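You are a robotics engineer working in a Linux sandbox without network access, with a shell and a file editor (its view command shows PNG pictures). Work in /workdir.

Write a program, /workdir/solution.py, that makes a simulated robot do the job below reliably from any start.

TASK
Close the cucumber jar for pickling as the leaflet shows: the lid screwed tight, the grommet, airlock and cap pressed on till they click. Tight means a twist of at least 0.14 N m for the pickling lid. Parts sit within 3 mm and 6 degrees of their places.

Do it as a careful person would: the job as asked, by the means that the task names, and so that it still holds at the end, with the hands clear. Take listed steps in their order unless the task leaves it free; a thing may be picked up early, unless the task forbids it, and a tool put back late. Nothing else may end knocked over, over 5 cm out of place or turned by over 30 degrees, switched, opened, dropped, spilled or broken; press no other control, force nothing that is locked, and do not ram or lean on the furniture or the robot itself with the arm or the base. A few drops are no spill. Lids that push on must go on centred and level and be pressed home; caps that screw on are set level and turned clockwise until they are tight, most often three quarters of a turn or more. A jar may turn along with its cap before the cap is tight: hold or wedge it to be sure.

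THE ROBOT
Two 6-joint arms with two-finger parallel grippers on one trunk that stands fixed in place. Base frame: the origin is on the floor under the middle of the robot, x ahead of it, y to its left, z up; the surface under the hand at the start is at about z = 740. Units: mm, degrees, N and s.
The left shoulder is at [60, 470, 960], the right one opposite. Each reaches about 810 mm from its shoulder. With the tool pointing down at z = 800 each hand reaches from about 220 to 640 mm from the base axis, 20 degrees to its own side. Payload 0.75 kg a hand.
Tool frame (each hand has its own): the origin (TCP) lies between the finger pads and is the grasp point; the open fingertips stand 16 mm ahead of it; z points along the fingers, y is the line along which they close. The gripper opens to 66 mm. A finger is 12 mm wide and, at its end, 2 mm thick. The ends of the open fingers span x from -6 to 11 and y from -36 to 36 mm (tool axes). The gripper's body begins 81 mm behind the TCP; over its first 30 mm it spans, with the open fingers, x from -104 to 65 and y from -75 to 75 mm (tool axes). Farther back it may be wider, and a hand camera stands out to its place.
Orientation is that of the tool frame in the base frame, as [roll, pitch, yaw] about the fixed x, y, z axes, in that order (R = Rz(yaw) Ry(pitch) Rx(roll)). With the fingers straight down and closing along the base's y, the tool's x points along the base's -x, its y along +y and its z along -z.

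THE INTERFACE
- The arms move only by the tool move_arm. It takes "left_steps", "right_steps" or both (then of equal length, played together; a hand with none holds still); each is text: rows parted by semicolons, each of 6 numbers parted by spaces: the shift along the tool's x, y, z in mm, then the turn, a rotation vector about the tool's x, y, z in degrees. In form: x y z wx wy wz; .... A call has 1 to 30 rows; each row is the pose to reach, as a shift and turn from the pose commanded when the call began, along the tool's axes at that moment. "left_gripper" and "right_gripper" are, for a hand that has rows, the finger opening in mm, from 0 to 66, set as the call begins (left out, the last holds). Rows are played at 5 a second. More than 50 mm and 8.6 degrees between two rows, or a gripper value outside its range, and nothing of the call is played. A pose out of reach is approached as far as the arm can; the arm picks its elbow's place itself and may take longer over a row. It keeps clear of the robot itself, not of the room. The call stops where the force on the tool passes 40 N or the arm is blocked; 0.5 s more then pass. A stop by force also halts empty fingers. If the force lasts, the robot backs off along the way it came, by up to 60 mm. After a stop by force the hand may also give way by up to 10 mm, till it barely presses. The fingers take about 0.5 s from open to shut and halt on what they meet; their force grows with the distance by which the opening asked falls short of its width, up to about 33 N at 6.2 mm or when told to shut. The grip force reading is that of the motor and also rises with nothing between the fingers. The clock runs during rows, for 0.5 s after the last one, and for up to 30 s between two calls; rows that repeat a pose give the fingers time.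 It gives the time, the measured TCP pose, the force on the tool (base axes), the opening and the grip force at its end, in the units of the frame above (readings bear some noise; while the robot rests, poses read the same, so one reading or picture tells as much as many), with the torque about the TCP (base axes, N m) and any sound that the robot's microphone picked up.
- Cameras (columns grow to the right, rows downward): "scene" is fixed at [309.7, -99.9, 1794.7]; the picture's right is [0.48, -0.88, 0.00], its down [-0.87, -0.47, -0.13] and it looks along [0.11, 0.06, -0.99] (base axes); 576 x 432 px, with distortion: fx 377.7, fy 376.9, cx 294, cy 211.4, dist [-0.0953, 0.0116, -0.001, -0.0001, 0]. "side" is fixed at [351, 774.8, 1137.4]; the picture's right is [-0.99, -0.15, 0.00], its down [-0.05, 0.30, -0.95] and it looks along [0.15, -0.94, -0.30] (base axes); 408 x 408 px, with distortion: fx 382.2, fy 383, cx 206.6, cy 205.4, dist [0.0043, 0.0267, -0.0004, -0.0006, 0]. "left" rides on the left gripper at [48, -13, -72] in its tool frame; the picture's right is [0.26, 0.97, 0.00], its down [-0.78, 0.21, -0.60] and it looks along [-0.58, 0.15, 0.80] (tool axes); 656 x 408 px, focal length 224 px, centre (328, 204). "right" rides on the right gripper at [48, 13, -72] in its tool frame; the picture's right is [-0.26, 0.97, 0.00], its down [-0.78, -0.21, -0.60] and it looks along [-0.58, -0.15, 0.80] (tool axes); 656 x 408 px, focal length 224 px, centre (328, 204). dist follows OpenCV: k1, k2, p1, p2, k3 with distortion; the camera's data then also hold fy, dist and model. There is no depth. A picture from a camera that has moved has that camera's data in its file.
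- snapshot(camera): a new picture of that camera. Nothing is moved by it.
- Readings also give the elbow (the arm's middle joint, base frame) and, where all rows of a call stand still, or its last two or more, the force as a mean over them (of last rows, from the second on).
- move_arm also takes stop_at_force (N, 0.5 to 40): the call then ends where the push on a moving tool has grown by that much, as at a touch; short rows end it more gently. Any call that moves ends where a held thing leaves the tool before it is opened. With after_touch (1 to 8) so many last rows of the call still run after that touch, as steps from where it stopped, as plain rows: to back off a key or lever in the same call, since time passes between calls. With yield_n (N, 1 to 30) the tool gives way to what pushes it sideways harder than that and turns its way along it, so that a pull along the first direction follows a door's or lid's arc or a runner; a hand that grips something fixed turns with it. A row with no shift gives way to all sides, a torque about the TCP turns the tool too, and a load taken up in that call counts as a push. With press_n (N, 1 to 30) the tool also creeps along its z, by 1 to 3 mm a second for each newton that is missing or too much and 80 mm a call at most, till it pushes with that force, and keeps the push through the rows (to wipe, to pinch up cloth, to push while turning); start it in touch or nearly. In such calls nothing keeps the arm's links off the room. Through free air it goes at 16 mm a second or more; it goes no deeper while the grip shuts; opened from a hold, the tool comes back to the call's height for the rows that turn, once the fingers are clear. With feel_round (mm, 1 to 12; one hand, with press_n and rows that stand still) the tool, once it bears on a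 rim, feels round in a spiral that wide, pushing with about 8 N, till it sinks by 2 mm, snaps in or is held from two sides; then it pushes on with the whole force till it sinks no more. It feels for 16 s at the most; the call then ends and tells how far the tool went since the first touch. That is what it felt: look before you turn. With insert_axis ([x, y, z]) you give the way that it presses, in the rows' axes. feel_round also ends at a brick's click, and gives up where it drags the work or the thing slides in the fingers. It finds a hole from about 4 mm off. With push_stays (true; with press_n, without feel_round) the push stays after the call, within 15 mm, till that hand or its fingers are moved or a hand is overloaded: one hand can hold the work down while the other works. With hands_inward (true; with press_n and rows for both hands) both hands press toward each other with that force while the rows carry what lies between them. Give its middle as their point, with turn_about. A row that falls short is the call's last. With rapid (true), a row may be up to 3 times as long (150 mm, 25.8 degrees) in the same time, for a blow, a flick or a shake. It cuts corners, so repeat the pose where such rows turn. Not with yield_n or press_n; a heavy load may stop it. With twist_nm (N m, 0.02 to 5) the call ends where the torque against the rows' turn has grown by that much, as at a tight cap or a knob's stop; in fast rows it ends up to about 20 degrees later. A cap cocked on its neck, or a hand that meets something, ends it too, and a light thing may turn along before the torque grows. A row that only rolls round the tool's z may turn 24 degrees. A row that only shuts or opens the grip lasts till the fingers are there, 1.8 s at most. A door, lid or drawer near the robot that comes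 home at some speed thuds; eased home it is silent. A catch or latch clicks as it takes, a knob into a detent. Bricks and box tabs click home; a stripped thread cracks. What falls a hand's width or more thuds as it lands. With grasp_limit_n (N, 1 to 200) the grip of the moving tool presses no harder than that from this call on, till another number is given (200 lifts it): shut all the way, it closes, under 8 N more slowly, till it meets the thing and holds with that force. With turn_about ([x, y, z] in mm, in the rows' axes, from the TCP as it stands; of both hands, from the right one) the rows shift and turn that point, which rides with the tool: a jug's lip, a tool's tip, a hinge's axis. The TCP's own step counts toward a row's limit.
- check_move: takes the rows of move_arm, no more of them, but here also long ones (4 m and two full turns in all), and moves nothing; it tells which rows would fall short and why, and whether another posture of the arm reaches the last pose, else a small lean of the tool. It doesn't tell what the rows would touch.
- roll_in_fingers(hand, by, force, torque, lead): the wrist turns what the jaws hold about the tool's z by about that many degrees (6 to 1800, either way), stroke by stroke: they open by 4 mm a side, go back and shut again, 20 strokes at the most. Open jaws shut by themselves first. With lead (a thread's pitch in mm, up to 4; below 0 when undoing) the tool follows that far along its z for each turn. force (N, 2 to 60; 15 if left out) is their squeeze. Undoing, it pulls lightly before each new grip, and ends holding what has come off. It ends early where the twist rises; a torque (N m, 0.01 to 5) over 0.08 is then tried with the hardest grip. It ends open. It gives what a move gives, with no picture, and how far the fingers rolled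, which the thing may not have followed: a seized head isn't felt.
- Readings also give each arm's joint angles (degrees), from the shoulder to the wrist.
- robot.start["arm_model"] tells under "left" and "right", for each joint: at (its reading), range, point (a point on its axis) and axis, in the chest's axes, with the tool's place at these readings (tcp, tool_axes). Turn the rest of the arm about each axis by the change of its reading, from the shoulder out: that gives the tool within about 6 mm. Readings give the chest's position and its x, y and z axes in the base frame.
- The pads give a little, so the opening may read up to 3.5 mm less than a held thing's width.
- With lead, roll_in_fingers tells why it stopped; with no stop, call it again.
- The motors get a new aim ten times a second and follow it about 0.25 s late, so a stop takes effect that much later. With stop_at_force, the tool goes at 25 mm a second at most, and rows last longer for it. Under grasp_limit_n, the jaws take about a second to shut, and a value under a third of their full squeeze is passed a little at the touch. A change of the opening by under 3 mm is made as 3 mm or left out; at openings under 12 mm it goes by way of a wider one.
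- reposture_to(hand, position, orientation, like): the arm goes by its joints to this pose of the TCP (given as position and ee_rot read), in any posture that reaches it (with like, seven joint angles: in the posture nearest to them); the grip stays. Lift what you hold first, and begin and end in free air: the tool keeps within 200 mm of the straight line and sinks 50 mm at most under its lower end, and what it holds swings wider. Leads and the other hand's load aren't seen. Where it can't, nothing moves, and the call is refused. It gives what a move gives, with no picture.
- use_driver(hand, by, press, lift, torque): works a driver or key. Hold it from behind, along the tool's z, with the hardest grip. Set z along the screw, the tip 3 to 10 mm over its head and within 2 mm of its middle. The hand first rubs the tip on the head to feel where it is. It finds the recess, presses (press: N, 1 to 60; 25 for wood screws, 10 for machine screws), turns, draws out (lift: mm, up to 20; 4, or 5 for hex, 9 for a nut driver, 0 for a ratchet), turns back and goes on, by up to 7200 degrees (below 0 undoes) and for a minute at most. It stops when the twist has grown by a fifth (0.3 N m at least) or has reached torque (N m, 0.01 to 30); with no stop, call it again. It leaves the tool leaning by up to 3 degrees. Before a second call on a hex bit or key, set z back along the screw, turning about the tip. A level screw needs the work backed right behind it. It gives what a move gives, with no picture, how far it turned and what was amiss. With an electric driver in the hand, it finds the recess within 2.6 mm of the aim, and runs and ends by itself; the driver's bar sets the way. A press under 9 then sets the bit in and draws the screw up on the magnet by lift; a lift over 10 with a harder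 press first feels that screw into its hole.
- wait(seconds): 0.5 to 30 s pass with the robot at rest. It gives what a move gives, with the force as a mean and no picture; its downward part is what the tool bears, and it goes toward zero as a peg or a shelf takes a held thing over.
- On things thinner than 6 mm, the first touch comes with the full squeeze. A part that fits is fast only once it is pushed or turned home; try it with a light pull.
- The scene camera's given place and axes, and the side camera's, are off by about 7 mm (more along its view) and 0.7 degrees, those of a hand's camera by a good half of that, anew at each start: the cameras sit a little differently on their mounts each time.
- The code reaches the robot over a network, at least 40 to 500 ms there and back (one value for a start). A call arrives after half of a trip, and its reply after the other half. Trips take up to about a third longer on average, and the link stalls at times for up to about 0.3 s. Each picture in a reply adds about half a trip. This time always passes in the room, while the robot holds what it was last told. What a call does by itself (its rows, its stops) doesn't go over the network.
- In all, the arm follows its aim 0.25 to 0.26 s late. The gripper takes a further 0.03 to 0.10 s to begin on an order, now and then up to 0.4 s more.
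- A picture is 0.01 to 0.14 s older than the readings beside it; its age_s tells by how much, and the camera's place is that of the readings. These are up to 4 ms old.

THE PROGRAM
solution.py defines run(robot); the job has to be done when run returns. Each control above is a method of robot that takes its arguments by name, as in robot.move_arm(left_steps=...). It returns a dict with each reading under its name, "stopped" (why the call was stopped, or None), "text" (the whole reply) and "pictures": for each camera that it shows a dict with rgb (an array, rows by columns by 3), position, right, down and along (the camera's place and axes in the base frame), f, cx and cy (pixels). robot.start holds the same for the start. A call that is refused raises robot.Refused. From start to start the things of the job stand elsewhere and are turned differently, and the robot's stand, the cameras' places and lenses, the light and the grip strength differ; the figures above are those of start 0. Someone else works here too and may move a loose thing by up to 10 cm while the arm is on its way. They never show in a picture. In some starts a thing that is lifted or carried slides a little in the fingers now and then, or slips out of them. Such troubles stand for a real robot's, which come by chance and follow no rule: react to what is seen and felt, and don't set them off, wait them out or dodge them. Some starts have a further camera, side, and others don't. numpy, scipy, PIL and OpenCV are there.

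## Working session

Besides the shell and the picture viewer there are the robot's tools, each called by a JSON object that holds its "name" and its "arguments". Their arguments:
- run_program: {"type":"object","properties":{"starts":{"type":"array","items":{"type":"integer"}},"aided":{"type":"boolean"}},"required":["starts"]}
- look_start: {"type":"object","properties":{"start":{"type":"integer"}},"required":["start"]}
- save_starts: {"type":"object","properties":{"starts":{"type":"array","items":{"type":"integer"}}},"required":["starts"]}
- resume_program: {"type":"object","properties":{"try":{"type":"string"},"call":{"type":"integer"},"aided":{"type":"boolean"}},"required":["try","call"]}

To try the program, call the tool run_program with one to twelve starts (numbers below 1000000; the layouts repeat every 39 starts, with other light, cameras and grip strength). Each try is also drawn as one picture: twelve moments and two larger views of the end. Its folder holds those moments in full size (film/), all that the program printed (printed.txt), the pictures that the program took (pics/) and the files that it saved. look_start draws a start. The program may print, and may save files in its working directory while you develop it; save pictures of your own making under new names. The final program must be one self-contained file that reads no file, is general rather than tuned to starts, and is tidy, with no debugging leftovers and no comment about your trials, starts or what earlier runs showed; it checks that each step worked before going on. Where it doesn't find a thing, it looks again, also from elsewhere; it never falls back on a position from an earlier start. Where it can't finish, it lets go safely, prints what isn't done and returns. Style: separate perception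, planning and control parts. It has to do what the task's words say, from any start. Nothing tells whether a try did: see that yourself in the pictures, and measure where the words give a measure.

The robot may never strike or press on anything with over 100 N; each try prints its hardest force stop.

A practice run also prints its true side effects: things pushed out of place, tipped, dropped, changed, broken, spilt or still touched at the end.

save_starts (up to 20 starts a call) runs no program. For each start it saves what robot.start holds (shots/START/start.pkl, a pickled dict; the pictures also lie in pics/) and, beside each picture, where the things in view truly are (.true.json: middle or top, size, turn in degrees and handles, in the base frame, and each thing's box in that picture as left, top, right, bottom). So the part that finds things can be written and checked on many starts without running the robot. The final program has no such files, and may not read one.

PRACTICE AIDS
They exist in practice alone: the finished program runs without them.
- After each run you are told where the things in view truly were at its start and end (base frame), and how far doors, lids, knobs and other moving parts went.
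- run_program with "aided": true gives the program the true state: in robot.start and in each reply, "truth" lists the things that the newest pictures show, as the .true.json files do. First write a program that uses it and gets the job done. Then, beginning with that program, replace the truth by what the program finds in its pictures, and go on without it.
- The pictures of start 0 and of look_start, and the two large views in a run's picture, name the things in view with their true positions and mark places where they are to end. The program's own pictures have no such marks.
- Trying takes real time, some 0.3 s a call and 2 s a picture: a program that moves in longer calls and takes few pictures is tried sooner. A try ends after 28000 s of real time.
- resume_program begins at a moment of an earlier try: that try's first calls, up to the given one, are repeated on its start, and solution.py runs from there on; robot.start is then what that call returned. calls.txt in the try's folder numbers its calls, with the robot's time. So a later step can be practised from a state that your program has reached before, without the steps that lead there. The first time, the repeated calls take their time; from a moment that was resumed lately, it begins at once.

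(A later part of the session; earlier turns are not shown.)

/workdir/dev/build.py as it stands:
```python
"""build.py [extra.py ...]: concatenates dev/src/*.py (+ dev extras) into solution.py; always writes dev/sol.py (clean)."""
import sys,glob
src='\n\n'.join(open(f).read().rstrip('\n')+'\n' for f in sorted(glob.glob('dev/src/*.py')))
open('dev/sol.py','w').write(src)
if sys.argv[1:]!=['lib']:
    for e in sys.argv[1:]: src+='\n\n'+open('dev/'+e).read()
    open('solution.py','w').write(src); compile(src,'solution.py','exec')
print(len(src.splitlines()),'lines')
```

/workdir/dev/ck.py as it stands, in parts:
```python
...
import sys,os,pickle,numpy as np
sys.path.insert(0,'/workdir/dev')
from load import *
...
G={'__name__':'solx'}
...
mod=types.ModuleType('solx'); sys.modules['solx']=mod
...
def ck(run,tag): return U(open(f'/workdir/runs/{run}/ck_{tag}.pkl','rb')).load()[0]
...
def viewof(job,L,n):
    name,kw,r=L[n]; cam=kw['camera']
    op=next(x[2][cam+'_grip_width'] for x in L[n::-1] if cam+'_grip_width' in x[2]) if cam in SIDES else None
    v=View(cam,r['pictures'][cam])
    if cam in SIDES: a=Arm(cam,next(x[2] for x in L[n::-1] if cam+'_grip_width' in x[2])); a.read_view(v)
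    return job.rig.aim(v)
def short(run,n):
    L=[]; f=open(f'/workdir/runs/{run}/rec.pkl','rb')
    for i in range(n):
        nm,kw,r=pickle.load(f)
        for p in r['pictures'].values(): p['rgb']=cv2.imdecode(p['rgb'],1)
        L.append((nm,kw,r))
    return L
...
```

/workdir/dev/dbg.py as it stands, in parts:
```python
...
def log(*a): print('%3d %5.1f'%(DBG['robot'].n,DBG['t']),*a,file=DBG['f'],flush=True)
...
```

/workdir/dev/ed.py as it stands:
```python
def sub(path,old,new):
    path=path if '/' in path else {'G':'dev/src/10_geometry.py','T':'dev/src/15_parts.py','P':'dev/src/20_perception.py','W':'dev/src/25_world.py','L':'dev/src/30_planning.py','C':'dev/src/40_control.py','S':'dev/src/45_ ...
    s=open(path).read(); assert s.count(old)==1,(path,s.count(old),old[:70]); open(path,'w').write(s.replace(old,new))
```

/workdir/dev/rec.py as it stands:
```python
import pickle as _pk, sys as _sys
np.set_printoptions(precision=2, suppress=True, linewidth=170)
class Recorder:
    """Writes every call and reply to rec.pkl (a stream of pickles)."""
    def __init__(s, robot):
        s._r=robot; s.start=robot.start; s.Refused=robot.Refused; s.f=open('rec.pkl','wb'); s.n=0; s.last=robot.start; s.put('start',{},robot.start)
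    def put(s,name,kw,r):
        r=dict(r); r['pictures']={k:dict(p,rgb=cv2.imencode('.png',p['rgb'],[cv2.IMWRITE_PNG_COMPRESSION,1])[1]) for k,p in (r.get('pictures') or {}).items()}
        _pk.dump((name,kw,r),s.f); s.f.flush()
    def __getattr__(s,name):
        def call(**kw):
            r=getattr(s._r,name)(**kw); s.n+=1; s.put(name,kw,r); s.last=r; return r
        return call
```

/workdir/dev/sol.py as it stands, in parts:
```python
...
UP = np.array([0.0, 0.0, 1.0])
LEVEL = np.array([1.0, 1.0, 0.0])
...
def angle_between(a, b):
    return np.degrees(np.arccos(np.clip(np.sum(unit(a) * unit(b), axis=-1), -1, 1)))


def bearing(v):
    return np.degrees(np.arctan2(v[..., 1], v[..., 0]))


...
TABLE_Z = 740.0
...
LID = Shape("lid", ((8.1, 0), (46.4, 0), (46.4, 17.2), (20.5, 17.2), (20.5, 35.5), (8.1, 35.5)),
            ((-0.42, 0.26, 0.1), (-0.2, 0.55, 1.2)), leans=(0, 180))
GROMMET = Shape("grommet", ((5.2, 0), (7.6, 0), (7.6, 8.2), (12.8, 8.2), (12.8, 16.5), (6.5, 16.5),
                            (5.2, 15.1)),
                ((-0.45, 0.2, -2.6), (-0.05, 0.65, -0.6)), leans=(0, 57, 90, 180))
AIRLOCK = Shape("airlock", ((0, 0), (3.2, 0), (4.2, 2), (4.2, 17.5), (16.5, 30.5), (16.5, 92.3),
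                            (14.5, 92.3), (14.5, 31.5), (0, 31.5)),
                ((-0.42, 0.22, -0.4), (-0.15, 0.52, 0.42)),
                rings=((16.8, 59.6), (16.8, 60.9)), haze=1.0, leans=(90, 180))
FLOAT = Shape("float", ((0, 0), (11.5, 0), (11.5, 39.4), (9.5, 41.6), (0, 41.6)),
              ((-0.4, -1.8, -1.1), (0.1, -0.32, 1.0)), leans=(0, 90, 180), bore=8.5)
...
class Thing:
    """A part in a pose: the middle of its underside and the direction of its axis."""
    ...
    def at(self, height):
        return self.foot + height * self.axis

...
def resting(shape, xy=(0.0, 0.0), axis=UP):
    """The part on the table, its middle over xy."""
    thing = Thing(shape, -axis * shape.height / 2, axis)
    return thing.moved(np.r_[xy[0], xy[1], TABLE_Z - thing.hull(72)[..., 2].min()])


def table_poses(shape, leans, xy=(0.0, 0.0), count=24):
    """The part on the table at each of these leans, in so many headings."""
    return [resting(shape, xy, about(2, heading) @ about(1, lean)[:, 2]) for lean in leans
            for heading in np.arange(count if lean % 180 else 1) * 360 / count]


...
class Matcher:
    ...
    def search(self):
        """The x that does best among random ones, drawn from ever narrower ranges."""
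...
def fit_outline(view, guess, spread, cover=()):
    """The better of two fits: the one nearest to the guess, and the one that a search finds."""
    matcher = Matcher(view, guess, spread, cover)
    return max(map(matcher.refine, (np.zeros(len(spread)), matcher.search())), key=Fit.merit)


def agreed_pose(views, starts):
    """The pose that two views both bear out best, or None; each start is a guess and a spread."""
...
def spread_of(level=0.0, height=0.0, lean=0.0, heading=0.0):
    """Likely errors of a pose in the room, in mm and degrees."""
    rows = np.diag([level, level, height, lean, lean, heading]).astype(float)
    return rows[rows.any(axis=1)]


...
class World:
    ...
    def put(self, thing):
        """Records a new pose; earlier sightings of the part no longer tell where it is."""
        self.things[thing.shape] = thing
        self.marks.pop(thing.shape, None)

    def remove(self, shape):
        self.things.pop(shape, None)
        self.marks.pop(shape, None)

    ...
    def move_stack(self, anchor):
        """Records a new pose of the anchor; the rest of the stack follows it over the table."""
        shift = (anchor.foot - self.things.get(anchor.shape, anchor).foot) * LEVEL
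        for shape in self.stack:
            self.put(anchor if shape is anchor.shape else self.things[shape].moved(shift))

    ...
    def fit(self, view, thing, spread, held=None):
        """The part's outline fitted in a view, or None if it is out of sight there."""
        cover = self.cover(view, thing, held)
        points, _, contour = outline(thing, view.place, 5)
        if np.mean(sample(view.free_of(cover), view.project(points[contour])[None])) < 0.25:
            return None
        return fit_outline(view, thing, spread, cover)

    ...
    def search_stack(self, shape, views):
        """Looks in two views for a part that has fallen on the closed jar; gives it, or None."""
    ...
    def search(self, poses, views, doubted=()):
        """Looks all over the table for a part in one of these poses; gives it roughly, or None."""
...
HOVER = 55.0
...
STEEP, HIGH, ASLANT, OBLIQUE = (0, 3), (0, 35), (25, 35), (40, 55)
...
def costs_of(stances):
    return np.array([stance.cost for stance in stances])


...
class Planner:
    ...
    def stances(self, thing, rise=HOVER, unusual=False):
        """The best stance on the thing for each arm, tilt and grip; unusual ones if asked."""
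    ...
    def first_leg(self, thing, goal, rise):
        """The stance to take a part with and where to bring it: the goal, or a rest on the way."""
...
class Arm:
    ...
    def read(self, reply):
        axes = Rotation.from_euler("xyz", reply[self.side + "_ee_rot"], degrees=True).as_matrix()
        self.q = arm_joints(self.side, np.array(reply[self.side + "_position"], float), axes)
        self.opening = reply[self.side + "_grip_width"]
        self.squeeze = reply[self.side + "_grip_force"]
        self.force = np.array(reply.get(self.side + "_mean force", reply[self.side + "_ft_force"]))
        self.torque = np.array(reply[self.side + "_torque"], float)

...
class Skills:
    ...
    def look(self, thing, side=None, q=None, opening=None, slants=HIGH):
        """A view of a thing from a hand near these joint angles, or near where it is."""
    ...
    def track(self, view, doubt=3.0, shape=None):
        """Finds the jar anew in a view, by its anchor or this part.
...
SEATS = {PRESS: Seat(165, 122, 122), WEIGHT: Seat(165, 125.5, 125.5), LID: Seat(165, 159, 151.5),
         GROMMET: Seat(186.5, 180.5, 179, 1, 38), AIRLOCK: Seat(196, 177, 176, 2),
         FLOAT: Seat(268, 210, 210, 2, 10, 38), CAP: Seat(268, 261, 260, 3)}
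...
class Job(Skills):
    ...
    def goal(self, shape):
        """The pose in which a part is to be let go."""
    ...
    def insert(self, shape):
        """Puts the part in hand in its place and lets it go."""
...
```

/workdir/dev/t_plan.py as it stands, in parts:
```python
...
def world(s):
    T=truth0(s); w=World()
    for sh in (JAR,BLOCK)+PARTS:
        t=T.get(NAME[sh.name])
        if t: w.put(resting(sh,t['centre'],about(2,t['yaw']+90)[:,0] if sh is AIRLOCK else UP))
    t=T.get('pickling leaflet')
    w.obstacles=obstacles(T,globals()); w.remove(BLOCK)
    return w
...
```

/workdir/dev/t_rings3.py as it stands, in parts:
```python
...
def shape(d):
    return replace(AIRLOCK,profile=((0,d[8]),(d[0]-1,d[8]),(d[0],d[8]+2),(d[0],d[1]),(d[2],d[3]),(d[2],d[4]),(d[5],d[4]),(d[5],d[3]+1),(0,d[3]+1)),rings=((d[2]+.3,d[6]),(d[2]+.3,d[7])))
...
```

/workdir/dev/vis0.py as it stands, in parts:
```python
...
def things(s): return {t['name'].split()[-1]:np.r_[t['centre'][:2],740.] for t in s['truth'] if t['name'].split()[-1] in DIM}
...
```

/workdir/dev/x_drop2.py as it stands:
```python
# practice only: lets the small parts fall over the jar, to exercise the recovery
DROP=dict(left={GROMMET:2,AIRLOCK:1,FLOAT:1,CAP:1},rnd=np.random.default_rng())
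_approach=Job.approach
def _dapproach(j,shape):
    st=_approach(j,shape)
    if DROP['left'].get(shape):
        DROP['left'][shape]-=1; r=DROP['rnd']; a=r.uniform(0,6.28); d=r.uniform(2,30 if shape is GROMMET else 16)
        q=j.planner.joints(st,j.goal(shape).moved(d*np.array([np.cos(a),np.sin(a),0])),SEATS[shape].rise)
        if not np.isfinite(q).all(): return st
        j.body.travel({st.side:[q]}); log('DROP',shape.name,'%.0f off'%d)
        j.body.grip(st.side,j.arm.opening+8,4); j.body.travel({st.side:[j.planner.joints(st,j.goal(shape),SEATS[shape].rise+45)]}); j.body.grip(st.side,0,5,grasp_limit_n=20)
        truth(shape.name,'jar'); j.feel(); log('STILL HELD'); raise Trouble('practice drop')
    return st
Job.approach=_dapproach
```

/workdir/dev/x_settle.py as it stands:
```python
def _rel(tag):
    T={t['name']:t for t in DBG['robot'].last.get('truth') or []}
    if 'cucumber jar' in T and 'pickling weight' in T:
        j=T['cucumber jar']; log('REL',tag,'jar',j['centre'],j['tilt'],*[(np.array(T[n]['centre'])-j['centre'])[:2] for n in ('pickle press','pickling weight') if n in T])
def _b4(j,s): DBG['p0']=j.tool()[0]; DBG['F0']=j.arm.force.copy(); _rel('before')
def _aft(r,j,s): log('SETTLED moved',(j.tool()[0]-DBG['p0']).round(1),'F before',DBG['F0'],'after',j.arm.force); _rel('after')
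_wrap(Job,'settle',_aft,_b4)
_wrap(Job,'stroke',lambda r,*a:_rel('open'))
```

View /tmp/m.png

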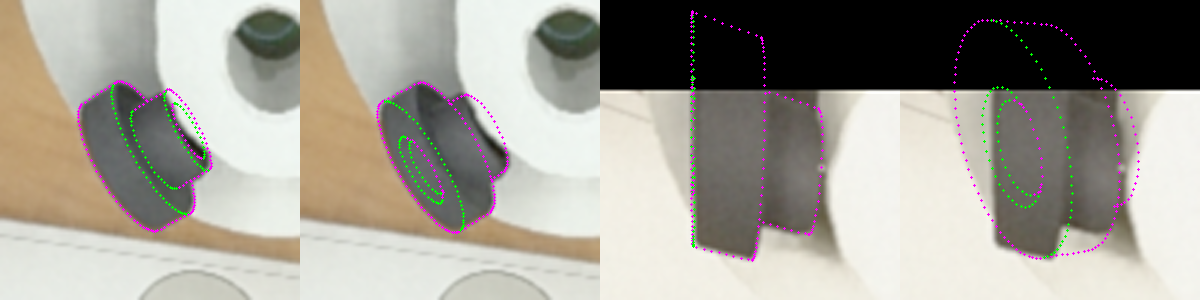

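```bash
cd /workdir && python3 - <<'EOF'
import sys; sys.path.insert(0,'dev')
from ed import sub
sub('W','''                          for pose in table_poses(shape, {30, *shape.leans}, count=8)]
''','''                          for pose in table_poses(shape, {30, *shape.leans}, count=12)]
''')
sub('W','''        guesses = [thing for thing, score in found[:30] if score > 0.2]
        return agreed_pose(views, product(guesses, [spread_of(2.5, 3, 10)]))
''','''        guesses = [thing for thing, score in found[:40] if score > 0.2]
        return agreed_pose(views, product(guesses, [spread_of(2.5, 2.5, 8, 10)]))
''')
sub('W','''            propped = agreed_pose(views, product(guesses, [spread_of(5, 5, 10)]))
''','''            propped = agreed_pose(views, product(guesses, [spread_of(5, 5, 10, 15)]))
''')
sub('J','''        thing = agreed_pose(views, product(guesses, spreads)) or world.search_stack(shape, views)
''','''        thing = agreed_pose(views, product(guesses, spreads))
        if not thing and LID in world.stack:
            views = [self.look(world.things[LID], slants=each) for each in (STEEP, OBLIQUE)]
            thing = world.search_stack(shape, views)
''')
EOF
python3 dev/build.py lib; cat > dev/t_perch.py <<'EOF'
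import sys,time; sys.path.insert(0,'/workdir/dev')
from ck import *
for run,ns in (('078_start202',(271,273)),('078_start205',(323,325)),('077_start271',(220,222))):
    job=ck(run,'grommet'); L=short(run,ns[-1]+1); w=job.world; w.remove(GROMMET)
    V=[viewof(job,L,n) for n in ns]; t=time.time(); th=w.search_stack(GROMMET,V)
    print('%.0f s'%(time.time()-t), th and ((th.middle-w.things[LID].foot*LEVEL).round(), angle_between(th.axis,UP).round(), bearing(th.axis).round()))
    if th:
        w.put(th); job.planner.shunned=[]
        try: st,end=job.planner.first_leg(th,job.goal(GROMMET),SEATS[GROMMET].rise); print(st.side,st.held.axis,st.heading,st.cost,end.foot)
        except Trouble as e: print(e)
EOF
python3 dev/t_perch.py; n=$(grep -n "DROP airlock" runs/078_start214/log.txt | cut -d: -f1); sed -n "$n,\$p" runs/078_start214/log.txt | grep -v " mv \| off \[" | head -24 | cut -c1-150
```

```text
2476 lines
4 s (array([ 29., -14., 919.]), np.float64(90.0), np.float64(-35.0))
left [-0.74 -0.    0.67] 350.0 3.3213769644462072 [334.12 147.14 752.8 ]
5 s (array([  8., -29., 921.]), np.float64(98.0), np.float64(-82.0))
right [-0.74 -0.   -0.67] 5.0 4.555815361635549 [571.19 -80.04 920.5 ]
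4 s (array([  0.,  -1., 930.]), np.float64(42.0), np.float64(108.0))
right [ 0.67 -0.   -0.74] 180.0 2.8988697462271085 [ 493.47 -140.8   920.5 ]
398 759.8 DROP airlock 4 off
402 766.4 TRUTH airlock [467.0, -384.0, 784.0] [760.0, 809.0] yaw 157.0 tilt 94 | jar [488.0, -190.0, 822.0] [740.0, 905.0] yaw -82.0 tilt 0 |
402 766.4 TROUBLE the airlock has slipped out of the fingers
402 766.4 BACK_OFF
405 770.7 FIND_JAR
407 773.1     fit p407 lid 0.96/0.88/1.00 d [-0.1  0.1  0. ] 0.0 deg foot [ 490.2 -189.5  891.9] 
407 773.1 FIND_ON_JAR
411 778.7     fit p409 lid 0.99/0.64/1.00 d [-0.2 -0.2  0.4] 0.0 deg foot [ 490.  -189.7  892.3] 
411 778.7 AGREED (array([ 487.4, -195.5,  916.2]), '8.3 deg')
411 778.7 PICK airlock right tilt 6 head 350 cost 0.7 [ 481.5 -192.6  961.8]
413 785.9     fit p413 airlock 0.65/1.00/0.48 d [-7.3  7.9 -0.5] 0.0 deg foot [ 480.1 -187.6  915.7] 
413 785.9     fit p413 airlock 0.66/1.00/0.49 d [-0.  0. -0.] 0.0 deg foot [ 480.  -187.6  915.7] 
415 788.3     fit p415 airlock 0.60/1.00/0.38 d [-3.1  2.7 -0.2] 0.0 deg foot [ 476.9 -184.8  915.4] 
421 796.5 TROUBLE the fingers did not close on the airlock
421 796.5 BACK_OFF
424 800.4 FIND_JAR
426 802.6     fit p426 lid 0.90/0.59/1.00 d [ 0.   0.3 -0.3] 0.0 deg foot [ 490.  -189.4  892. ] 
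426 802.6 FIND_ON_JAR
430 806.9     fit p428 lid 0.97/0.65/1.00 d [-0.2 -0.   0.3] 0.0 deg foot [ 489.8 -189.4  892.3] 
430 806.9 AGREED (array([ 486.4, -195.8,  920.2]), '11.3 deg')
430 806.9 PICK airlock right tilt 0 head 25 cost 1.1 [ 477.8 -193.   965.5]
432 813.3     fit p432 airlock 0.73/1.00/0.51 d [-7.3  1.4 -0.7] 0.0 deg foot [ 479.1 -194.4  919.5] 
432 813.3     fit p432 airlock 0.78/1.00/0.49 d [-0.4  0.  -0.4] 0.0 deg foot [ 478.7 -194.4  919.2] 
435 817.2     fit p435 airlock 0.65/0.98/0.49 d [-4.6  0.  -0.4] 0.0 deg foot [ 474.1 -194.4  918.8] 
```

```bash
cd /workdir && python3 - <<'EOF'
import cv2,numpy as np
ims=[cv2.imread('/workdir/runs/078_start%d/p%03d.png'%rn) for rn in ((214,409),(214,411),(214,413),(214,432))]
cv2.imwrite('/tmp/m.png',np.vstack([np.hstack(ims[:2]),np.hstack(ims[2:])]))
EOF
for r in 200 203 207 209 212; do n=$(grep -n "DROP airlock" runs/078_start$r/log.txt | cut -d: -f1); echo $r; sed -n "$n,\$p" runs/078_start$r/log.txt | grep "TRUTH\|AGREED (\|PICK\|TROUBLE\|CHECKPOINT" | head -6 | cut -c1-120; done
```

```text
200
382 684.0 TRUTH airlock [336.0, -28.0, 964.0] [918.0, 1010.0] yaw -158.0 tilt 0 | jar [336.0, -29.0, 822.0] [740.0, 905.
382 684.0 TROUBLE the airlock has slipped out of the fingers
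391 694.7 AGREED (array([334.8, -27.6, 918.6]), '1.1 deg')
409 719.9 CHECKPOINT float call 409
409 719.9 PICK float right tilt 6 head 135 cost 1.7 [ 231.4 -263.9  760.8]
419 740.2 TROUBLE the arm did not get there: stopped in row 6 (right hand): the held thing left the tool; the commanded 
203
308 497.3 TRUTH airlock [290.0, -542.0, 757.0] [736.0, 778.0] yaw 132.0 tilt 90 | jar [359.0, -205.0, 822.0] [740.0, 905
308 497.3 TROUBLE the airlock has slipped out of the fingers
325 524.4 PICK airlock right tilt 48 head 10 cost 3.2 [ 291.5 -540.4  756.1]
361 587.8 CHECKPOINT float call 361
361 587.8 PICK float right tilt 6 head 60 cost 1.0 [ 243.  -219.6  760.8]
378 610.6 TRUTH float [360.0, -206.0, 972.0] [951.0, 993.0] yaw -110.0 tilt 0 | jar [359.0, -205.0, 822.0] [740.0, 905.0
207
311 459.3 TRUTH airlock [327.0, 82.0, 757.0] [732.0, 781.0] yaw -143.0 tilt 91 | jar [386.0, -48.0, 823.0] [740.0, 905.0
311 459.3 TROUBLE the airlock has slipped out of the fingers
320 471.8 AGREED (array([388.2, -54.6, 937.2]), '18.0 deg')
320 471.8 PICK airlock right tilt 12 head 30 cost 0.8 [374.8 -59.3 981.1]
322 478.1 TROUBLE the airlock is not where it was
330 486.9 AGREED (array([393.6, -51.6, 938.9]), '19.3 deg')
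209
293 507.6 TRUTH airlock [302.0, -37.0, 757.0] [735.0, 779.0] yaw 68.0 tilt 91 | jar [341.0, 18.0, 822.0] [740.0, 905.0] 
293 507.6 TROUBLE the airlock has slipped out of the fingers
310 537.1 PICK airlock right tilt 63 head 50 cost 42.4 [308.3 -38.2 756.8]
316 577.4 TROUBLE the hand has met something: stopped in row 4 (right hand): the force on the tool passed its limit at 4
392 875.5 TROUBLE no grasp brings the airlock to the jar
407 945.6 TROUBLE no grasp brings the airlock to the jar
212
238 398.2 TRUTH airlock [623.0, 199.0, 757.0] [735.0, 779.0] yaw 126.0 tilt 91 | jar [359.0, -142.0, 823.0] [740.0, 905.
238 398.2 TROUBLE the airlock has slipped out of the fingers
255 432.6 PICK airlock left tilt -117 head 170 cost 4.0 [626.3 197.1 754.8]
274 481.7 PICK airlock left tilt 48 head 0 cost 3.2 [390.5  80.1 756.5]
311 551.3 CHECKPOINT float call 311
311 551.3 PICK float right tilt 0 head 35 cost 0.8 [ 546.2 -178.9  760.8]
```

View /tmp/m.png

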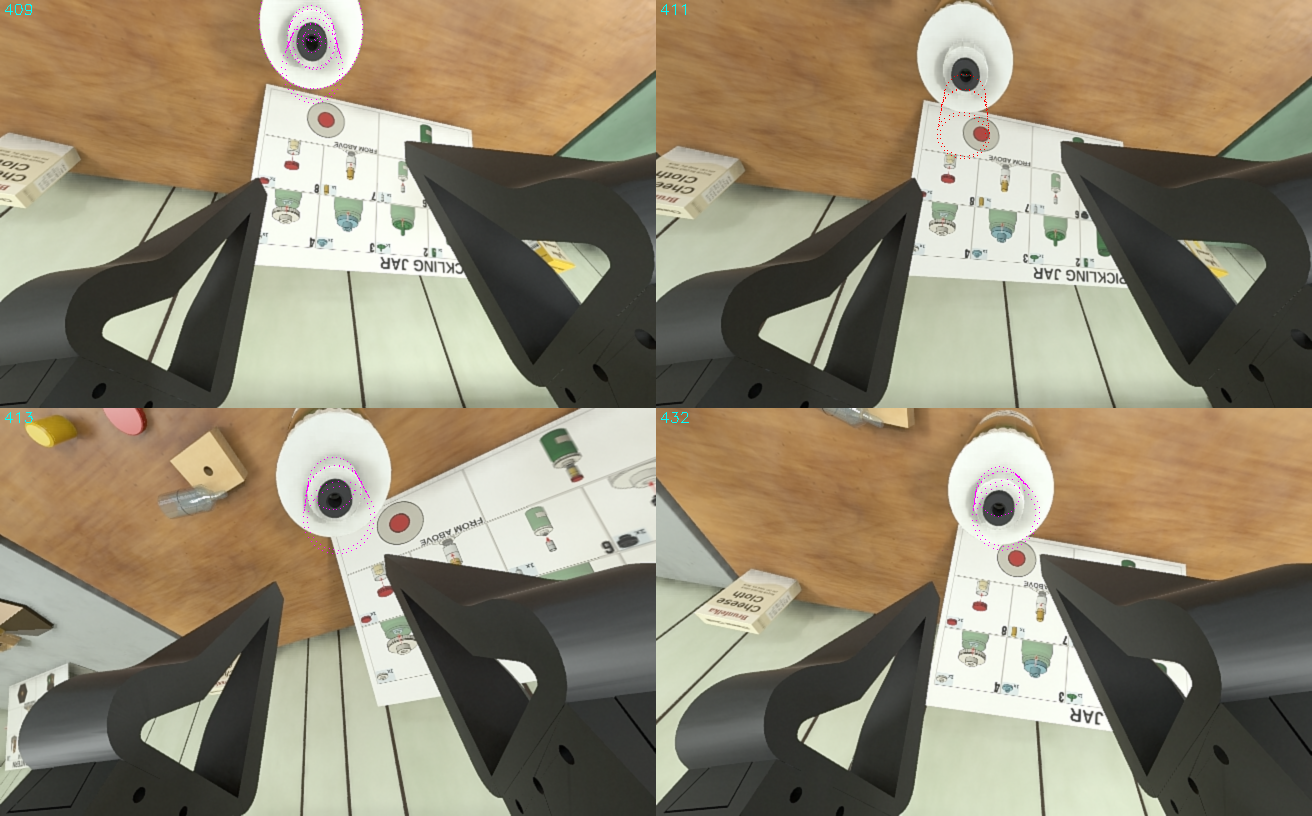

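```bash
cd /workdir && python3 - <<'EOF'
import glob,re,numpy as np
V=[]
for f in glob.glob('/workdir/runs/0[3-7]*/log.txt'):
    L=open(f).read().splitlines(); on=False
    for l in L:
        if 'INSPECT' in l: on=True
        elif re.search(r'CHECKPOINT|PICK|TROUBLE|PRESS_HOME',l): on=False
        m=re.search(r'fit p\d+ airlock ([\d.]+)/([\d.]+)/([\d.]+)',l)
        if m and on: V.append([float(x) for x in m.groups()])
V=np.array(V); print(len(V)); print(np.percentile(V,[0,2,5,10,25,50],axis=0).round(2))
EOF
cat > dev/t_ghost.py <<'EOF'
import sys,time,re,glob; sys.path.insert(0,'/workdir/dev')
from ck import *
for run in sorted(glob.glob('/workdir/runs/078_*'))+sorted(glob.glob('/workdir/runs/028_*')):
    run=run.split('/')[-1]; log=open(f'/workdir/runs/{run}/log.txt').read()
    if 'CHECKPOINT airlock' not in log: continue
    part=log.split('CHECKPOINT airlock')[1].split('CHECKPOINT')[0]
    ns=[int(m[1]) for m in re.finditer(r'^ *(\d+) +[\d.]+ FIND_ON_JAR',part,re.M)][:2]
    if not ns or not run.startswith('078'): continue
    job=ck(run,'airlock'); L=short(run,ns[-1]+8); w=job.world; w.remove(AIRLOCK)
    for n in ns:
        snaps=[i for i in range(n+1,n+8) if L[i][0]=='snapshot'][:2]; V=[viewof(job,L,i) for i in snaps]
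        f=w.fit(V[0],w.things[LID],spread_of(3,.7))
        if f and f.good: w.move_stack(f.thing)
        seat=SEATS[AIRLOCK]; G=[Thing(AIRLOCK,job.goal(AIRLOCK).foot*LEVEL+(TABLE_Z+h)*UP) for h in sorted({seat.home,seat.rest,seat.entry})]
        th=agreed_pose(V,product(G,[spread_of(1.5, 2, 1.5), spread_of(6, 2, 7), spread_of(2, 2, 2)]))
        T=[t['centre'] for r in L[:n+8] for t in r[2].get('truth') or [] if t['name']=='airlock'][-1]
        sl=[angle_between(v.place-G[0].at(92),UP).round() for v in V]
        g=[fit_outline(v,w.things[GROMMET],spread_of(1,1)) for v in V]
        print(run,n,'true',T,'slants',sl,'grommet',['%.2f/%.2f'%(x.support,x.colour) for x in g],'airlock',th and ['%.2f/%.2f'%(x.support,x.colour) for x in [fit_outline(v,th,spread_of(1,1.2,1.5)) for v in V]])
EOF
python3 dev/t_ghost.py
```

```text
93
[[0.76 0.39 0.62]
 [0.85 0.39 0.72]
 [0.88 0.4  0.76]
 [0.89 0.43 0.78]
 [0.92 0.51 0.83]
 [0.94 0.7  0.9 ]]
078_start200 387 true [336.0, -28.0, 964.0] slants [np.float64(25.0), np.float64(25.0)] grommet ['0.88/0.00', '0.83/0.00'] airlock ['0.87/0.90', '0.82/0.90']
078_start203 313 true [290.0, -542.0, 757.0] slants [np.float64(4.0), np.float64(23.0)] grommet ['0.93/0.97', '0.93/0.80'] airlock ['0.48/0.66', '0.81/0.49']
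078_start207 316 true [327.0, 82.0, 757.0] slants [np.float64(27.0), np.float64(27.0)] grommet ['0.91/1.00', '0.93/1.00'] airlock ['0.72/0.33', '0.73/0.30']
078_start207 326 true [327.0, 82.0, 757.0] slants [np.float64(26.0), np.float64(26.0)] grommet ['1.00/1.00', '1.00/0.94'] airlock None
078_start209 298 true [302.0, -37.0, 757.0] slants [np.float64(25.0), np.float64(26.0)] grommet ['1.00/1.00', '0.97/1.00'] airlock ['0.62/0.43', '0.76/0.43']
078_start212 242 true [623.0, 199.0, 757.0] slants [np.float64(3.0), np.float64(26.0)] grommet ['1.00/0.95', '0.96/0.85'] airlock None
078_start214 407 true [467.0, -384.0, 784.0] slants [np.float64(18.0), np.float64(26.0)] grommet ['0.86/1.00', '0.89/0.99'] airlock None
078_start214 426 true [467.0, -384.0, 784.0] slants [np.float64(19.0), np.float64(26.0)] grommet ['0.85/1.00', '0.94/0.99'] airlock ['0.84/0.66', '0.77/0.68']
```

```bash
cd /workdir && cat > dev/t_ghost2.py <<'EOF'
import sys,time,re,glob; sys.path.insert(0,'/workdir/dev')
from ck import *
A=[];B=[]
for run in sorted(glob.glob('/workdir/runs/05[012]_*')+glob.glob('/workdir/runs/077_*')+glob.glob('/workdir/runs/048_*')):
    run=run.split('/')[-1]; log=open(f'/workdir/runs/{run}/log.txt').read()
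    if 'CHECKPOINT float' not in log: continue
    na=int(re.search(r'CHECKPOINT airlock call (\d+)',log)[1]); nf=int(re.search(r'CHECKPOINT float call (\d+)',log)[1])
    L=short(run,nf+1)
    for tag,n,O in (('airlock',na,A),('float',nf,B)):
        job=ck(run,tag); w=job.world; i=max(k for k in range(n+1) if L[k][0]=='snapshot'); v=viewof(job,L,i)
        f=fit_outline(v,w.things[GROMMET],spread_of(1,1)); O.append((f.support,f.colour))
print('bare',np.sort(np.array(A)[:,1]).round(2)[:8],np.sort(np.array(A)[:,0]).round(2)[:5]); print('with airlock',np.sort(np.array(B)[:,1]).round(2)[-14:],len(B))
EOF
python3 dev/t_ghost2.py
```

```text
bare [0.85 0.94 0.96 0.98 0.99 0.99 0.99 1.  ] [0.89 0.89 0.91 0.93 0.93]
with airlock [0.   0.   0.   0.   0.01 0.01 0.01 0.02 0.03 0.03 0.03 0.04 0.06 0.08] 38
```

```bash
cd /workdir && python3 - <<'EOF'
import sys; sys.path.insert(0,'dev')
from ed import sub
sub('W','''    def fit_either_way(self, views, thing, spread, trust=0.0):
''','''    def bare(self, view, shape):
        """Whether a part shows in its own colour, and so has no clear part over it."""
        fit = self.fit(view, self.things[shape], spread_of(1.5, 1))
        return bool(fit) and fit.good and fit.colour > 0.5

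    def fit_either_way(self, views, thing, spread, trust=0.0):
''')
sub('J','''        self.track(views[0])
        spreads =''','''        self.track(views[0])
        if shape is AIRLOCK and world.bare(views[0], GROMMET):
            return False
        spreads =''')
EOF
python3 dev/build.py lib; grep -h "IDENT float" runs/078_start200/log.txt | head -4 | cut -c1-140; cat > /tmp/t.py <<'EOF'
import sys,time; sys.path.insert(0,'/workdir/dev')
from ck import *
job=ck('078_start200','float'); w=job.world; job.planner.shunned=[]
for front in (178,172,160):
  mod.STAND_FRONT=front
  for x in (182,190,200):
    th=resting(FLOAT,(x,-73)); w.put(th); S=job.planner.stances(th,HOVER,True); s=S[np.argmin(costs_of(S))]
    print(front,x,s.side,s.held.axis,s.heading,round(s.cost,1))
EOF
python3 /tmp/t.py; awk '$1>=415 && $1<=420' runs/078_start200/log.txt | cut -c1-170
```

```text
2483 lines
425 748.5 IDENT float 2 [184. -80. 752.] ('sup 0.91 lean 180 head 0', array([181.2, -73.1, 760.8]))
429 758.2 IDENT float 2 [181. -73. 761.] ('sup 0.87 lean 180 head 0', array([181.7, -72.4, 760.2]))
437 791.7 IDENT float 2 [182. -72. 761.] ('sup 0.89 lean 180 head 0', array([182. , -72.2, 760.6]))
445 824.5 IDENT float 2 [182. -72. 761.] ('sup 0.88 lean 180 head 0', array([181.9, -72.3, 760.5]))
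178 182 left [-0.41 -0.   -0.91] 180.0 39.9
178 190 right [-0.41 -0.   -0.91] 175.0 16.5
178 200 right [-0.31 -0.   -0.95] 170.0 2.9
172 182 left [-0.41 -0.   -0.91] 180.0 10.5
172 190 right [-0.41 -0.   -0.91] 170.0 3.0
172 200 left [-0.1  -0.   -0.99] 180.0 1.7
160 182 right [ 0.41 -0.   -0.91] 340.0 2.0
160 190 right [ 0.21 -0.   -0.98] 340.0 1.5
160 200 left [ 0.1  -0.   -0.99] 335.0 1.1
415 733.5   mv r 2 p [ 232.7 -261.6  787.4] F [0.3 0.9 1.3] tz 0.01 g 30.5 0.1  
415 733.5     off [ 0.1 -0.6 -0.5]
416 735.5   mv r 4 p [ 231.8 -262.7  786.5] F [ 0.6 -0.6  2.6] tz 0.01 g 22.1 8.7  
416 735.5 HELD [-0.7 -0.  -1.3] [-0.11  0.   -0.99]
417 737.0   mv r 4 p [ 232.3 -261.   843.5] F [-0.2 -0.5 -2.1] tz 0.02 g 22.1 8.9  
418 737.0     fit p418 float 0.99/0.66/0.69 d [ 0.1 -0.   0.5] 0.4 deg foot [ 232.  -263.1  797.4] 
418 737.0 INSERT
419 740.2   mv r 14 p [ 307.  -137.5  971.8] F [0.2 0.5 0.6] tz 0.0 g 0.0 11.5  {'stopped': 'stopped in row 6 (right hand): the held thing left the tool; the commanded po
419 740.2 TROUBLE the arm did not get there: stopped in row 6 (right hand): the held thing left the tool; the commanded pose is now the measured one
419 740.2 BACK_OFF
420 741.5   mv r 3 p [ 307.  -137.4  971.7] F [1.4 0.8 0.7] tz 0.03 g 0.0 11.5  
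```

```bash
cd /workdir && python3 dev/build.py rec.py dbg.py x_settle.py x_drop2.py
```

```text
2606 lines
```

{"name": "run_program", "arguments": {"starts": [202,205,214,207,216,218,222,227], "aided": true}}

```text
start 202: the program ran to its end; ended at 711 s after 317 calls; force stops 0; side effects: none; picture: runs/079_start202/film.png
truly, at the start (base frame, mm): cucumber jar middle [496.0, -53.0, 822.0], turned -79.0 degrees; pickle press middle [263.0, 69.0, 759.0], turned -176.0 degrees; pickling weight middle [309.0, 284.0, 757.0], turned 45.0 degrees; airlock float middle [303.0, -240.0, 761.0], turned -44.0 degrees; pickling lid middle [475.0, 134.0, 758.0], turned 83.0 degrees; grommet middle [244.0, -230.0, 748.0], turned 100.0 degrees; airlock middle [363.0, -47.0, 757.0], turned -117.0 degrees; airlock cap middle [564.0, -324.0, 746.0], turned -13.0 degrees; airlock block middle [450.0, -200.0, 754.0], turned -90.0 degrees
truly, at the end (base frame, mm): cucumber jar middle [497.0, -53.0, 822.0], turned -80.0 degrees; pickle press middle [497.0, -54.0, 881.0], turned 158.0 degrees; pickling weight middle [496.0, -54.0, 883.0], turned -65.0 degrees; airlock float middle [302.0, -240.0, 761.0], turned -43.0 degrees; pickling lid middle [497.0, -53.0, 909.0], turned -87.0 degrees; grommet middle [324.0, -256.0, 752.0], turned 106.0 degrees; airlock middle [363.0, -47.0, 757.0], turned -117.0 degrees; airlock cap middle [564.0, -324.0, 746.0], turned -13.0 degrees
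press: in place
weight: a pose is out of reach
weight: in place
lid: tight, with a twist of 0.44 N m read at the wrist
lid: in place
grommet: the grommet has slipped out of the fingers
grommet: no grasp brings the grommet to the jar
grommet: no grasp brings the grommet to the jar
grommet: no grasp brings the grommet to the jar
grommet: no grasp brings the grommet to the jar
grommet: no grasp brings the grommet to the jar
grommet: no grasp brings the grommet to the jar
grommet: no grasp brings the grommet to the jar
Stopped: the grommet is not in place after 8 attempts. Not done: grommet, airlock, float, cap.

start 205: the program ran to its end; ended at 1633 s after 577 calls; force stops 0; side effects: none; picture: runs/079_start205/film.png
truly, at the start (base frame, mm): cucumber jar middle [571.0, -78.0, 822.0], turned 169.0 degrees; pickle press middle [552.0, 41.0, 759.0], turned 105.0 degrees; pickling weight middle [349.0, 41.0, 757.0], turned 142.0 degrees; airlock float middle [385.0, -59.0, 761.0], turned 3.0 degrees; pickling lid middle [501.0, 310.0, 758.0], turned -103.0 degrees; grommet middle [473.0, -85.0, 748.0], turned -56.0 degrees; airlock middle [389.0, -144.0, 757.0], turned -56.0 degrees; airlock cap middle [620.0, -212.0, 746.0], turned 92.0 degrees; airlock block middle [500.0, -200.0, 754.0], turned -90.0 degrees
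truly, at the end (base frame, mm): cucumber jar middle [570.0, -78.0, 822.0], turned 169.0 degrees; pickle press middle [570.0, -77.0, 881.0], turned 83.0 degrees; pickling weight middle [571.0, -77.0, 883.0], turned 114.0 degrees; airlock float middle [385.0, -59.0, 761.0], turned 3.0 degrees; pickling lid middle [570.0, -78.0, 909.0], turned 102.0 degrees; grommet middle [630.0, -116.0, 748.0], turned 127.0 degrees; airlock middle [389.0, -144.0, 757.0], turned -56.0 degrees; airlock cap middle [620.0, -212.0, 746.0], turned 92.0 degrees
press: in place
weight: in place
lid: tight, with a twist of 0.55 N m read at the wrist
lid: in place
grommet: the grommet has slipped out of the fingers
grommet: the grommet has slipped out of the fingers
grommet: the grommet is not where it was
grommet: no grasp brings the grommet to the jar
grommet: no grasp brings the grommet to the jar
grommet: the grommet is nowhere to be seen
grommet: the grommet is not where it was
grommet: the grommet is nowhere to be seen
Stopped: the grommet is not in place after 8 attempts. Not done: grommet, airlock, float, cap.

start 214: the program ran to its end; ended at 828 s after 503 calls; force stops 0; side effects: none; picture: runs/079_start214/film.png
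truly, at the start (base frame, mm): cucumber jar middle [487.0, -190.0, 822.0], turned -77.0 degrees; pickle press middle [293.0, 35.0, 759.0], turned -71.0 degrees; pickling weight middle [409.0, 195.0, 757.0], turned 152.0 degrees; airlock float middle [340.0, -486.0, 761.0], turned 114.0 degrees; pickling lid middle [429.0, 17.0, 758.0], turned -13.0 degrees; grommet middle [333.0, -195.0, 748.0], turned 48.0 degrees; airlock middle [285.0, -109.0, 757.0], turned -136.0 degrees; airlock cap middle [365.0, -402.0, 746.0], turned -126.0 degrees; airlock block middle [450.0, -350.0, 754.0], turned -90.0 degrees
truly, at the end (base frame, mm): cucumber jar middle [486.0, -187.0, 822.0], turned 175.0 degrees; pickle press middle [486.0, -186.0, 881.0], turned 145.0 degrees; pickling weight middle [487.0, -185.0, 883.0], turned -23.0 degrees; airlock float middle [485.0, -187.0, 1006.0], turned -157.0 degrees; pickling lid middle [486.0, -187.0, 909.0], turned 126.0 degrees; grommet middle [486.0, -187.0, 928.0], turned 52.0 degrees; airlock middle [486.0, -187.0, 962.0], turned -145.0 degrees; airlock cap middle [365.0, -402.0, 746.0], turned -126.0 degrees; pinwheel middle [300.0, 706.0, 755.0], turned 11.0 degrees; pinwheel middle [380.0, 706.0, 755.0], turned -100.0 degrees; pinwheel middle [460.0, 706.0, 755.0], turned 8.0 degrees; baking sheet middle [380.0, 745.0, 744.0], turned -90.0 degrees; pinwheel middle [300.0, 784.0, 755.0], turned -45.0 degrees; airlock block middle [450.0, -350.0, 754.0], turned -90.0 degrees; pinwheel middle [380.0, 784.0, 755.0], turned 94.0 degrees
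press: in place
weight: the weight is not where it was
weight: in place
lid: tight, with a twist of 0.69 N m read at the wrist
lid: in place
grommet: the grommet has slipped out of the fingers
grommet: the grommet has slipped out of the fingers
grommet: in place
airlock: the airlock has slipped out of the fingers
airlock: in place
float: a pose is out of reach
float: the float is nowhere to be seen
float: the float sits askew
float: the float is not where it was
float: the float is not where it was
float: the float is not where it was
float: the float is not between the fingers
float: the float is not where it was
Stopped: the float is not in place after 8 attempts. Not done: float, cap.

start 207: the program ran to its end; ended at 777 s after 529 calls; force stops 0; side effects: none; picture: runs/079_start207/film.png
truly, at the start (base frame, mm): cucumber jar middle [386.0, -48.0, 822.0], turned 1.0 degrees; pickle press middle [421.0, 75.0, 759.0], turned 105.0 degrees; pickling weight middle [561.0, 170.0, 757.0], turned -126.0 degrees; airlock float middle [257.0, -129.0, 761.0], turned 89.0 degrees; pickling lid middle [481.0, -200.0, 758.0], turned 90.0 degrees; grommet middle [577.0, -172.0, 748.0], turned 77.0 degrees; airlock middle [335.0, -178.0, 757.0], turned 136.0 degrees; airlock cap middle [525.0, -395.0, 746.0], turned -101.0 degrees; airlock block middle [450.0, -300.0, 754.0], turned -90.0 degrees; pickling leaflet middle [736.0, -51.0, 873.0], turned -92.0 degrees
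truly, at the end (base frame, mm): cucumber jar middle [386.0, -49.0, 823.0], turned -1.0 degrees; pickle press middle [387.0, -50.0, 881.0], turned 92.0 degrees; pickling weight middle [386.0, -49.0, 883.0], turned -155.0 degrees; airlock float middle [387.0, -48.0, 971.0], turned 55.0 degrees; pickling lid middle [386.0, -49.0, 909.0], turned 18.0 degrees; grommet middle [386.0, -49.0, 928.0], turned 136.0 degrees; airlock middle [386.0, -49.0, 962.0], turned 153.0 degrees; airlock cap middle [386.0, -49.0, 1007.0], turned -28.0 degrees; pinwheel middle [300.0, 756.0, 755.0], turned 11.0 degrees; pinwheel middle [380.0, 756.0, 755.0], turned -100.0 degrees; pinwheel middle [460.0, 756.0, 755.0], turned 8.0 degrees; airlock block middle [450.0, -300.0, 754.0], turned -90.0 degrees
press: in place
weight: in place
lid: tight, with a twist of 0.68 N m read at the wrist
lid: in place
grommet: the grommet has slipped out of the fingers
grommet: the grommet has slipped out of the fingers
grommet: in place
airlock: the airlock has slipped out of the fingers
airlock: in place
float: a pose is out of reach
float: in place
cap: the cap has slipped out of the fingers
cap: in place

start 216: the program ran to its end; ended at 1782 s after 554 calls; force stops 0; side effects: none; picture: runs/079_start216/film.png
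truly, at the start (base frame, mm): cucumber jar middle [541.0, 197.0, 822.0], turned 72.0 degrees; pickle press middle [359.0, 26.0, 759.0], turned 177.0 degrees; pickling weight middle [486.0, 343.0, 757.0], turned -126.0 degrees; airlock float middle [640.0, 42.0, 761.0], turned 99.0 degrees; pickling lid middle [510.0, 40.0, 758.0], turned -34.0 degrees; grommet middle [397.0, -92.0, 748.0], turned -48.0 degrees; airlock middle [417.0, -261.0, 757.0], turned 145.0 degrees; airlock cap middle [313.0, -179.0, 746.0], turned 117.0 degrees; airlock block middle [500.0, -150.0, 754.0], turned -90.0 degrees
truly, at the end (base frame, mm): cucumber jar middle [544.0, 198.0, 822.0], turned 60.0 degrees; pickle press middle [545.0, 197.0, 881.0], turned -172.0 degrees; pickling weight middle [545.0, 197.0, 883.0], turned -149.0 degrees; airlock float middle [640.0, 42.0, 761.0], turned 99.0 degrees; pickling lid middle [544.0, 198.0, 909.0], turned -129.0 degrees; grommet middle [837.0, 556.0, 752.0], turned -166.0 degrees; airlock middle [417.0, -261.0, 757.0], turned 145.0 degrees; airlock cap middle [313.0, -179.0, 746.0], turned 117.0 degrees
press: in place
weight: in place
lid: tight, with a twist of 0.48 N m read at the wrist
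lid: in place
grommet: the grommet has slipped out of the fingers
grommet: the grommet has slipped out of the fingers
grommet: the grommet is nowhere to be seen
grommet: the grommet is not where it was
grommet: the grommet is nowhere to be seen
grommet: the grommet is not where it was
grommet: the grommet is nowhere to be seen
grommet: the grommet is not where it was
Stopped: the grommet is not in place after 8 attempts. Not done: grommet, airlock, float, cap.

start 218: the program ran to its end; ended at 665 s after 406 calls; force stops 0; side effects: none; picture: runs/079_start218/film.png
truly, at the start (base frame, mm): cucumber jar middle [300.0, -27.0, 822.0], turned -4.0 degrees; pickle press middle [222.0, 166.0, 759.0], turned -172.0 degrees; pickling weight middle [326.0, 304.0, 757.0], turned -130.0 degrees; airlock float middle [260.0, -209.0, 761.0], turned 5.0 degrees; pickling lid middle [392.0, 118.0, 758.0], turned -173.0 degrees; grommet middle [301.0, -242.0, 748.0], turned -3.0 degrees; airlock middle [433.0, -77.0, 757.0], turned -102.0 degrees; airlock cap middle [239.0, -286.0, 746.0], turned 87.0 degrees; airlock block middle [400.0, -200.0, 754.0], turned -90.0 degrees; pickling leaflet middle [658.0, -55.0, 873.0], turned -88.0 degrees
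truly, at the end (base frame, mm): cucumber jar middle [302.0, -28.0, 822.0], turned -9.0 degrees; pickle press middle [303.0, -27.0, 881.0], turned -78.0 degrees; pickling weight middle [303.0, -28.0, 883.0], turned -165.0 degrees; airlock float middle [198.0, -73.0, 751.0], turned -60.0 degrees; pickling lid middle [302.0, -28.0, 909.0], turned 76.0 degrees; grommet middle [302.0, -28.0, 928.0], turned -52.0 degrees; airlock middle [302.0, -28.0, 962.0], turned -6.0 degrees; airlock cap middle [239.0, -286.0, 746.0], turned 87.0 degrees
press: in place
weight: in place
lid: tight, with a twist of 0.68 N m read at the wrist
lid: in place
grommet: the grommet has slipped out of the fingers
grommet: the grommet has slipped out of the fingers
grommet: in place
airlock: the airlock has slipped out of the fingers
airlock: in place
float: the float has slipped out of the fingers
float: neither hand gets over the float
float: neither hand gets over the float
float: neither hand gets over the float
float: neither hand gets over the float
float: neither hand gets over the float
float: neither hand gets over the float
float: neither hand gets over the float
Stopped: the float is not in place after 8 attempts. Not done: float, cap.

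start 222: the program ran to its end; ended at 2333 s after 764 calls; force stops 0; side effects: pk airlock on the floor; picture: runs/079_start222/film.png
truly, at the start (base frame, mm): cucumber jar middle [356.0, -168.0, 822.0], turned 152.0 degrees; pickle press middle [351.0, -29.0, 759.0], turned 81.0 degrees; pickling weight middle [406.0, 199.0, 757.0], turned -92.0 degrees; airlock float middle [462.0, -73.0, 761.0], turned -33.0 degrees; pickling lid middle [557.0, 70.0, 758.0], turned 98.0 degrees; grommet middle [516.0, -49.0, 748.0], turned -177.0 degrees; airlock middle [527.0, -319.0, 757.0], turned -10.0 degrees; airlock cap middle [397.0, -400.0, 746.0], turned 50.0 degrees; airlock block middle [560.0, -195.0, 754.0], turned -99.0 degrees
truly, at the end (base frame, mm): cucumber jar middle [355.0, -168.0, 822.0], turned 144.0 degrees; pickle press middle [357.0, -168.0, 881.0], turned 64.0 degrees; pickling weight middle [356.0, -168.0, 883.0], turned -137.0 degrees; airlock float middle [462.0, -73.0, 761.0], turned -33.0 degrees; pickling lid middle [355.0, -168.0, 909.0], turned -58.0 degrees; grommet middle [355.0, -168.0, 928.0], turned -179.0 degrees; airlock middle [334.0, -355.0, 17.0], turned 77.0 degrees; airlock cap middle [397.0, -400.0, 746.0], turned 50.0 degrees; pinwheel middle [350.0, 806.0, 755.0], turned 11.0 degrees
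press: in place
weight: in place
lid: tight, with a twist of 0.67 N m read at the wrist
lid: in place
grommet: the grommet has slipped out of the fingers
grommet: the fingers do not get round the grommet
grommet: the grommet has slipped out of the fingers
grommet: in place
airlock: the airlock has slipped out of the fingers
airlock: the airlock is nowhere to be seen
airlock: the airlock is nowhere to be seen
airlock: the airlock is nowhere to be seen
airlock: the airlock is not where it was
airlock: the airlock is nowhere to be seen
airlock: the airlock is not where it was
airlock: the airlock is nowhere to be seen
Stopped: the airlock is not in place after 8 attempts. Not done: airlock, float, cap.

start 227: the program ran to its end; ended at 1908 s after 665 calls; force stops 0; side effects: none; picture: runs/079_start227/film.png
truly, at the start (base frame, mm): cucumber jar middle [471.0, -49.0, 822.0], turned -58.0 degrees; pickle press middle [331.0, 69.0, 759.0], turned 170.0 degrees; pickling weight middle [344.0, -60.0, 757.0], turned -52.0 degrees; airlock float middle [304.0, -386.0, 761.0], turned -5.0 degrees; pickling lid middle [315.0, 357.0, 758.0], turned 41.0 degrees; grommet middle [456.0, -361.0, 748.0], turned -47.0 degrees; airlock middle [482.0, -452.0, 757.0], turned -40.0 degrees; airlock cap middle [336.0, -257.0, 746.0], turned 131.0 degrees; airlock block middle [450.0, -200.0, 754.0], turned -90.0 degrees; pickling leaflet middle [704.0, -119.0, 873.0], turned -104.0 degrees
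truly, at the end (base frame, mm): cucumber jar middle [471.0, -50.0, 822.0], turned -65.0 degrees; pickle press middle [470.0, -50.0, 881.0], turned 141.0 degrees; pickling weight middle [471.0, -50.0, 883.0], turned -74.0 degrees; airlock float middle [304.0, -386.0, 761.0], turned -5.0 degrees; pickling lid middle [471.0, -50.0, 909.0], turned 13.0 degrees; grommet middle [528.0, -73.0, 750.0], turned -24.0 degrees; airlock middle [482.0, -452.0, 757.0], turned -40.0 degrees; airlock cap middle [336.0, -257.0, 746.0], turned 131.0 degrees
press: in place
weight: in place
lid: the lid is not where it was
lid: tight, with a twist of 0.53 N m read at the wrist
lid: in place
grommet: the grommet has slipped out of the fingers
grommet: the grommet has slipped out of the fingers
grommet: the grommet is not where it was
grommet: the grommet is not where it was
grommet: the grommet is nowhere to be seen
grommet: no grasp brings the grommet to the jar
grommet: there is no clear way for the arm
grommet: the grommet is nowhere to be seen
Stopped: the grommet is not in place after 8 attempts. Not done: grommet, airlock, float, cap.
```

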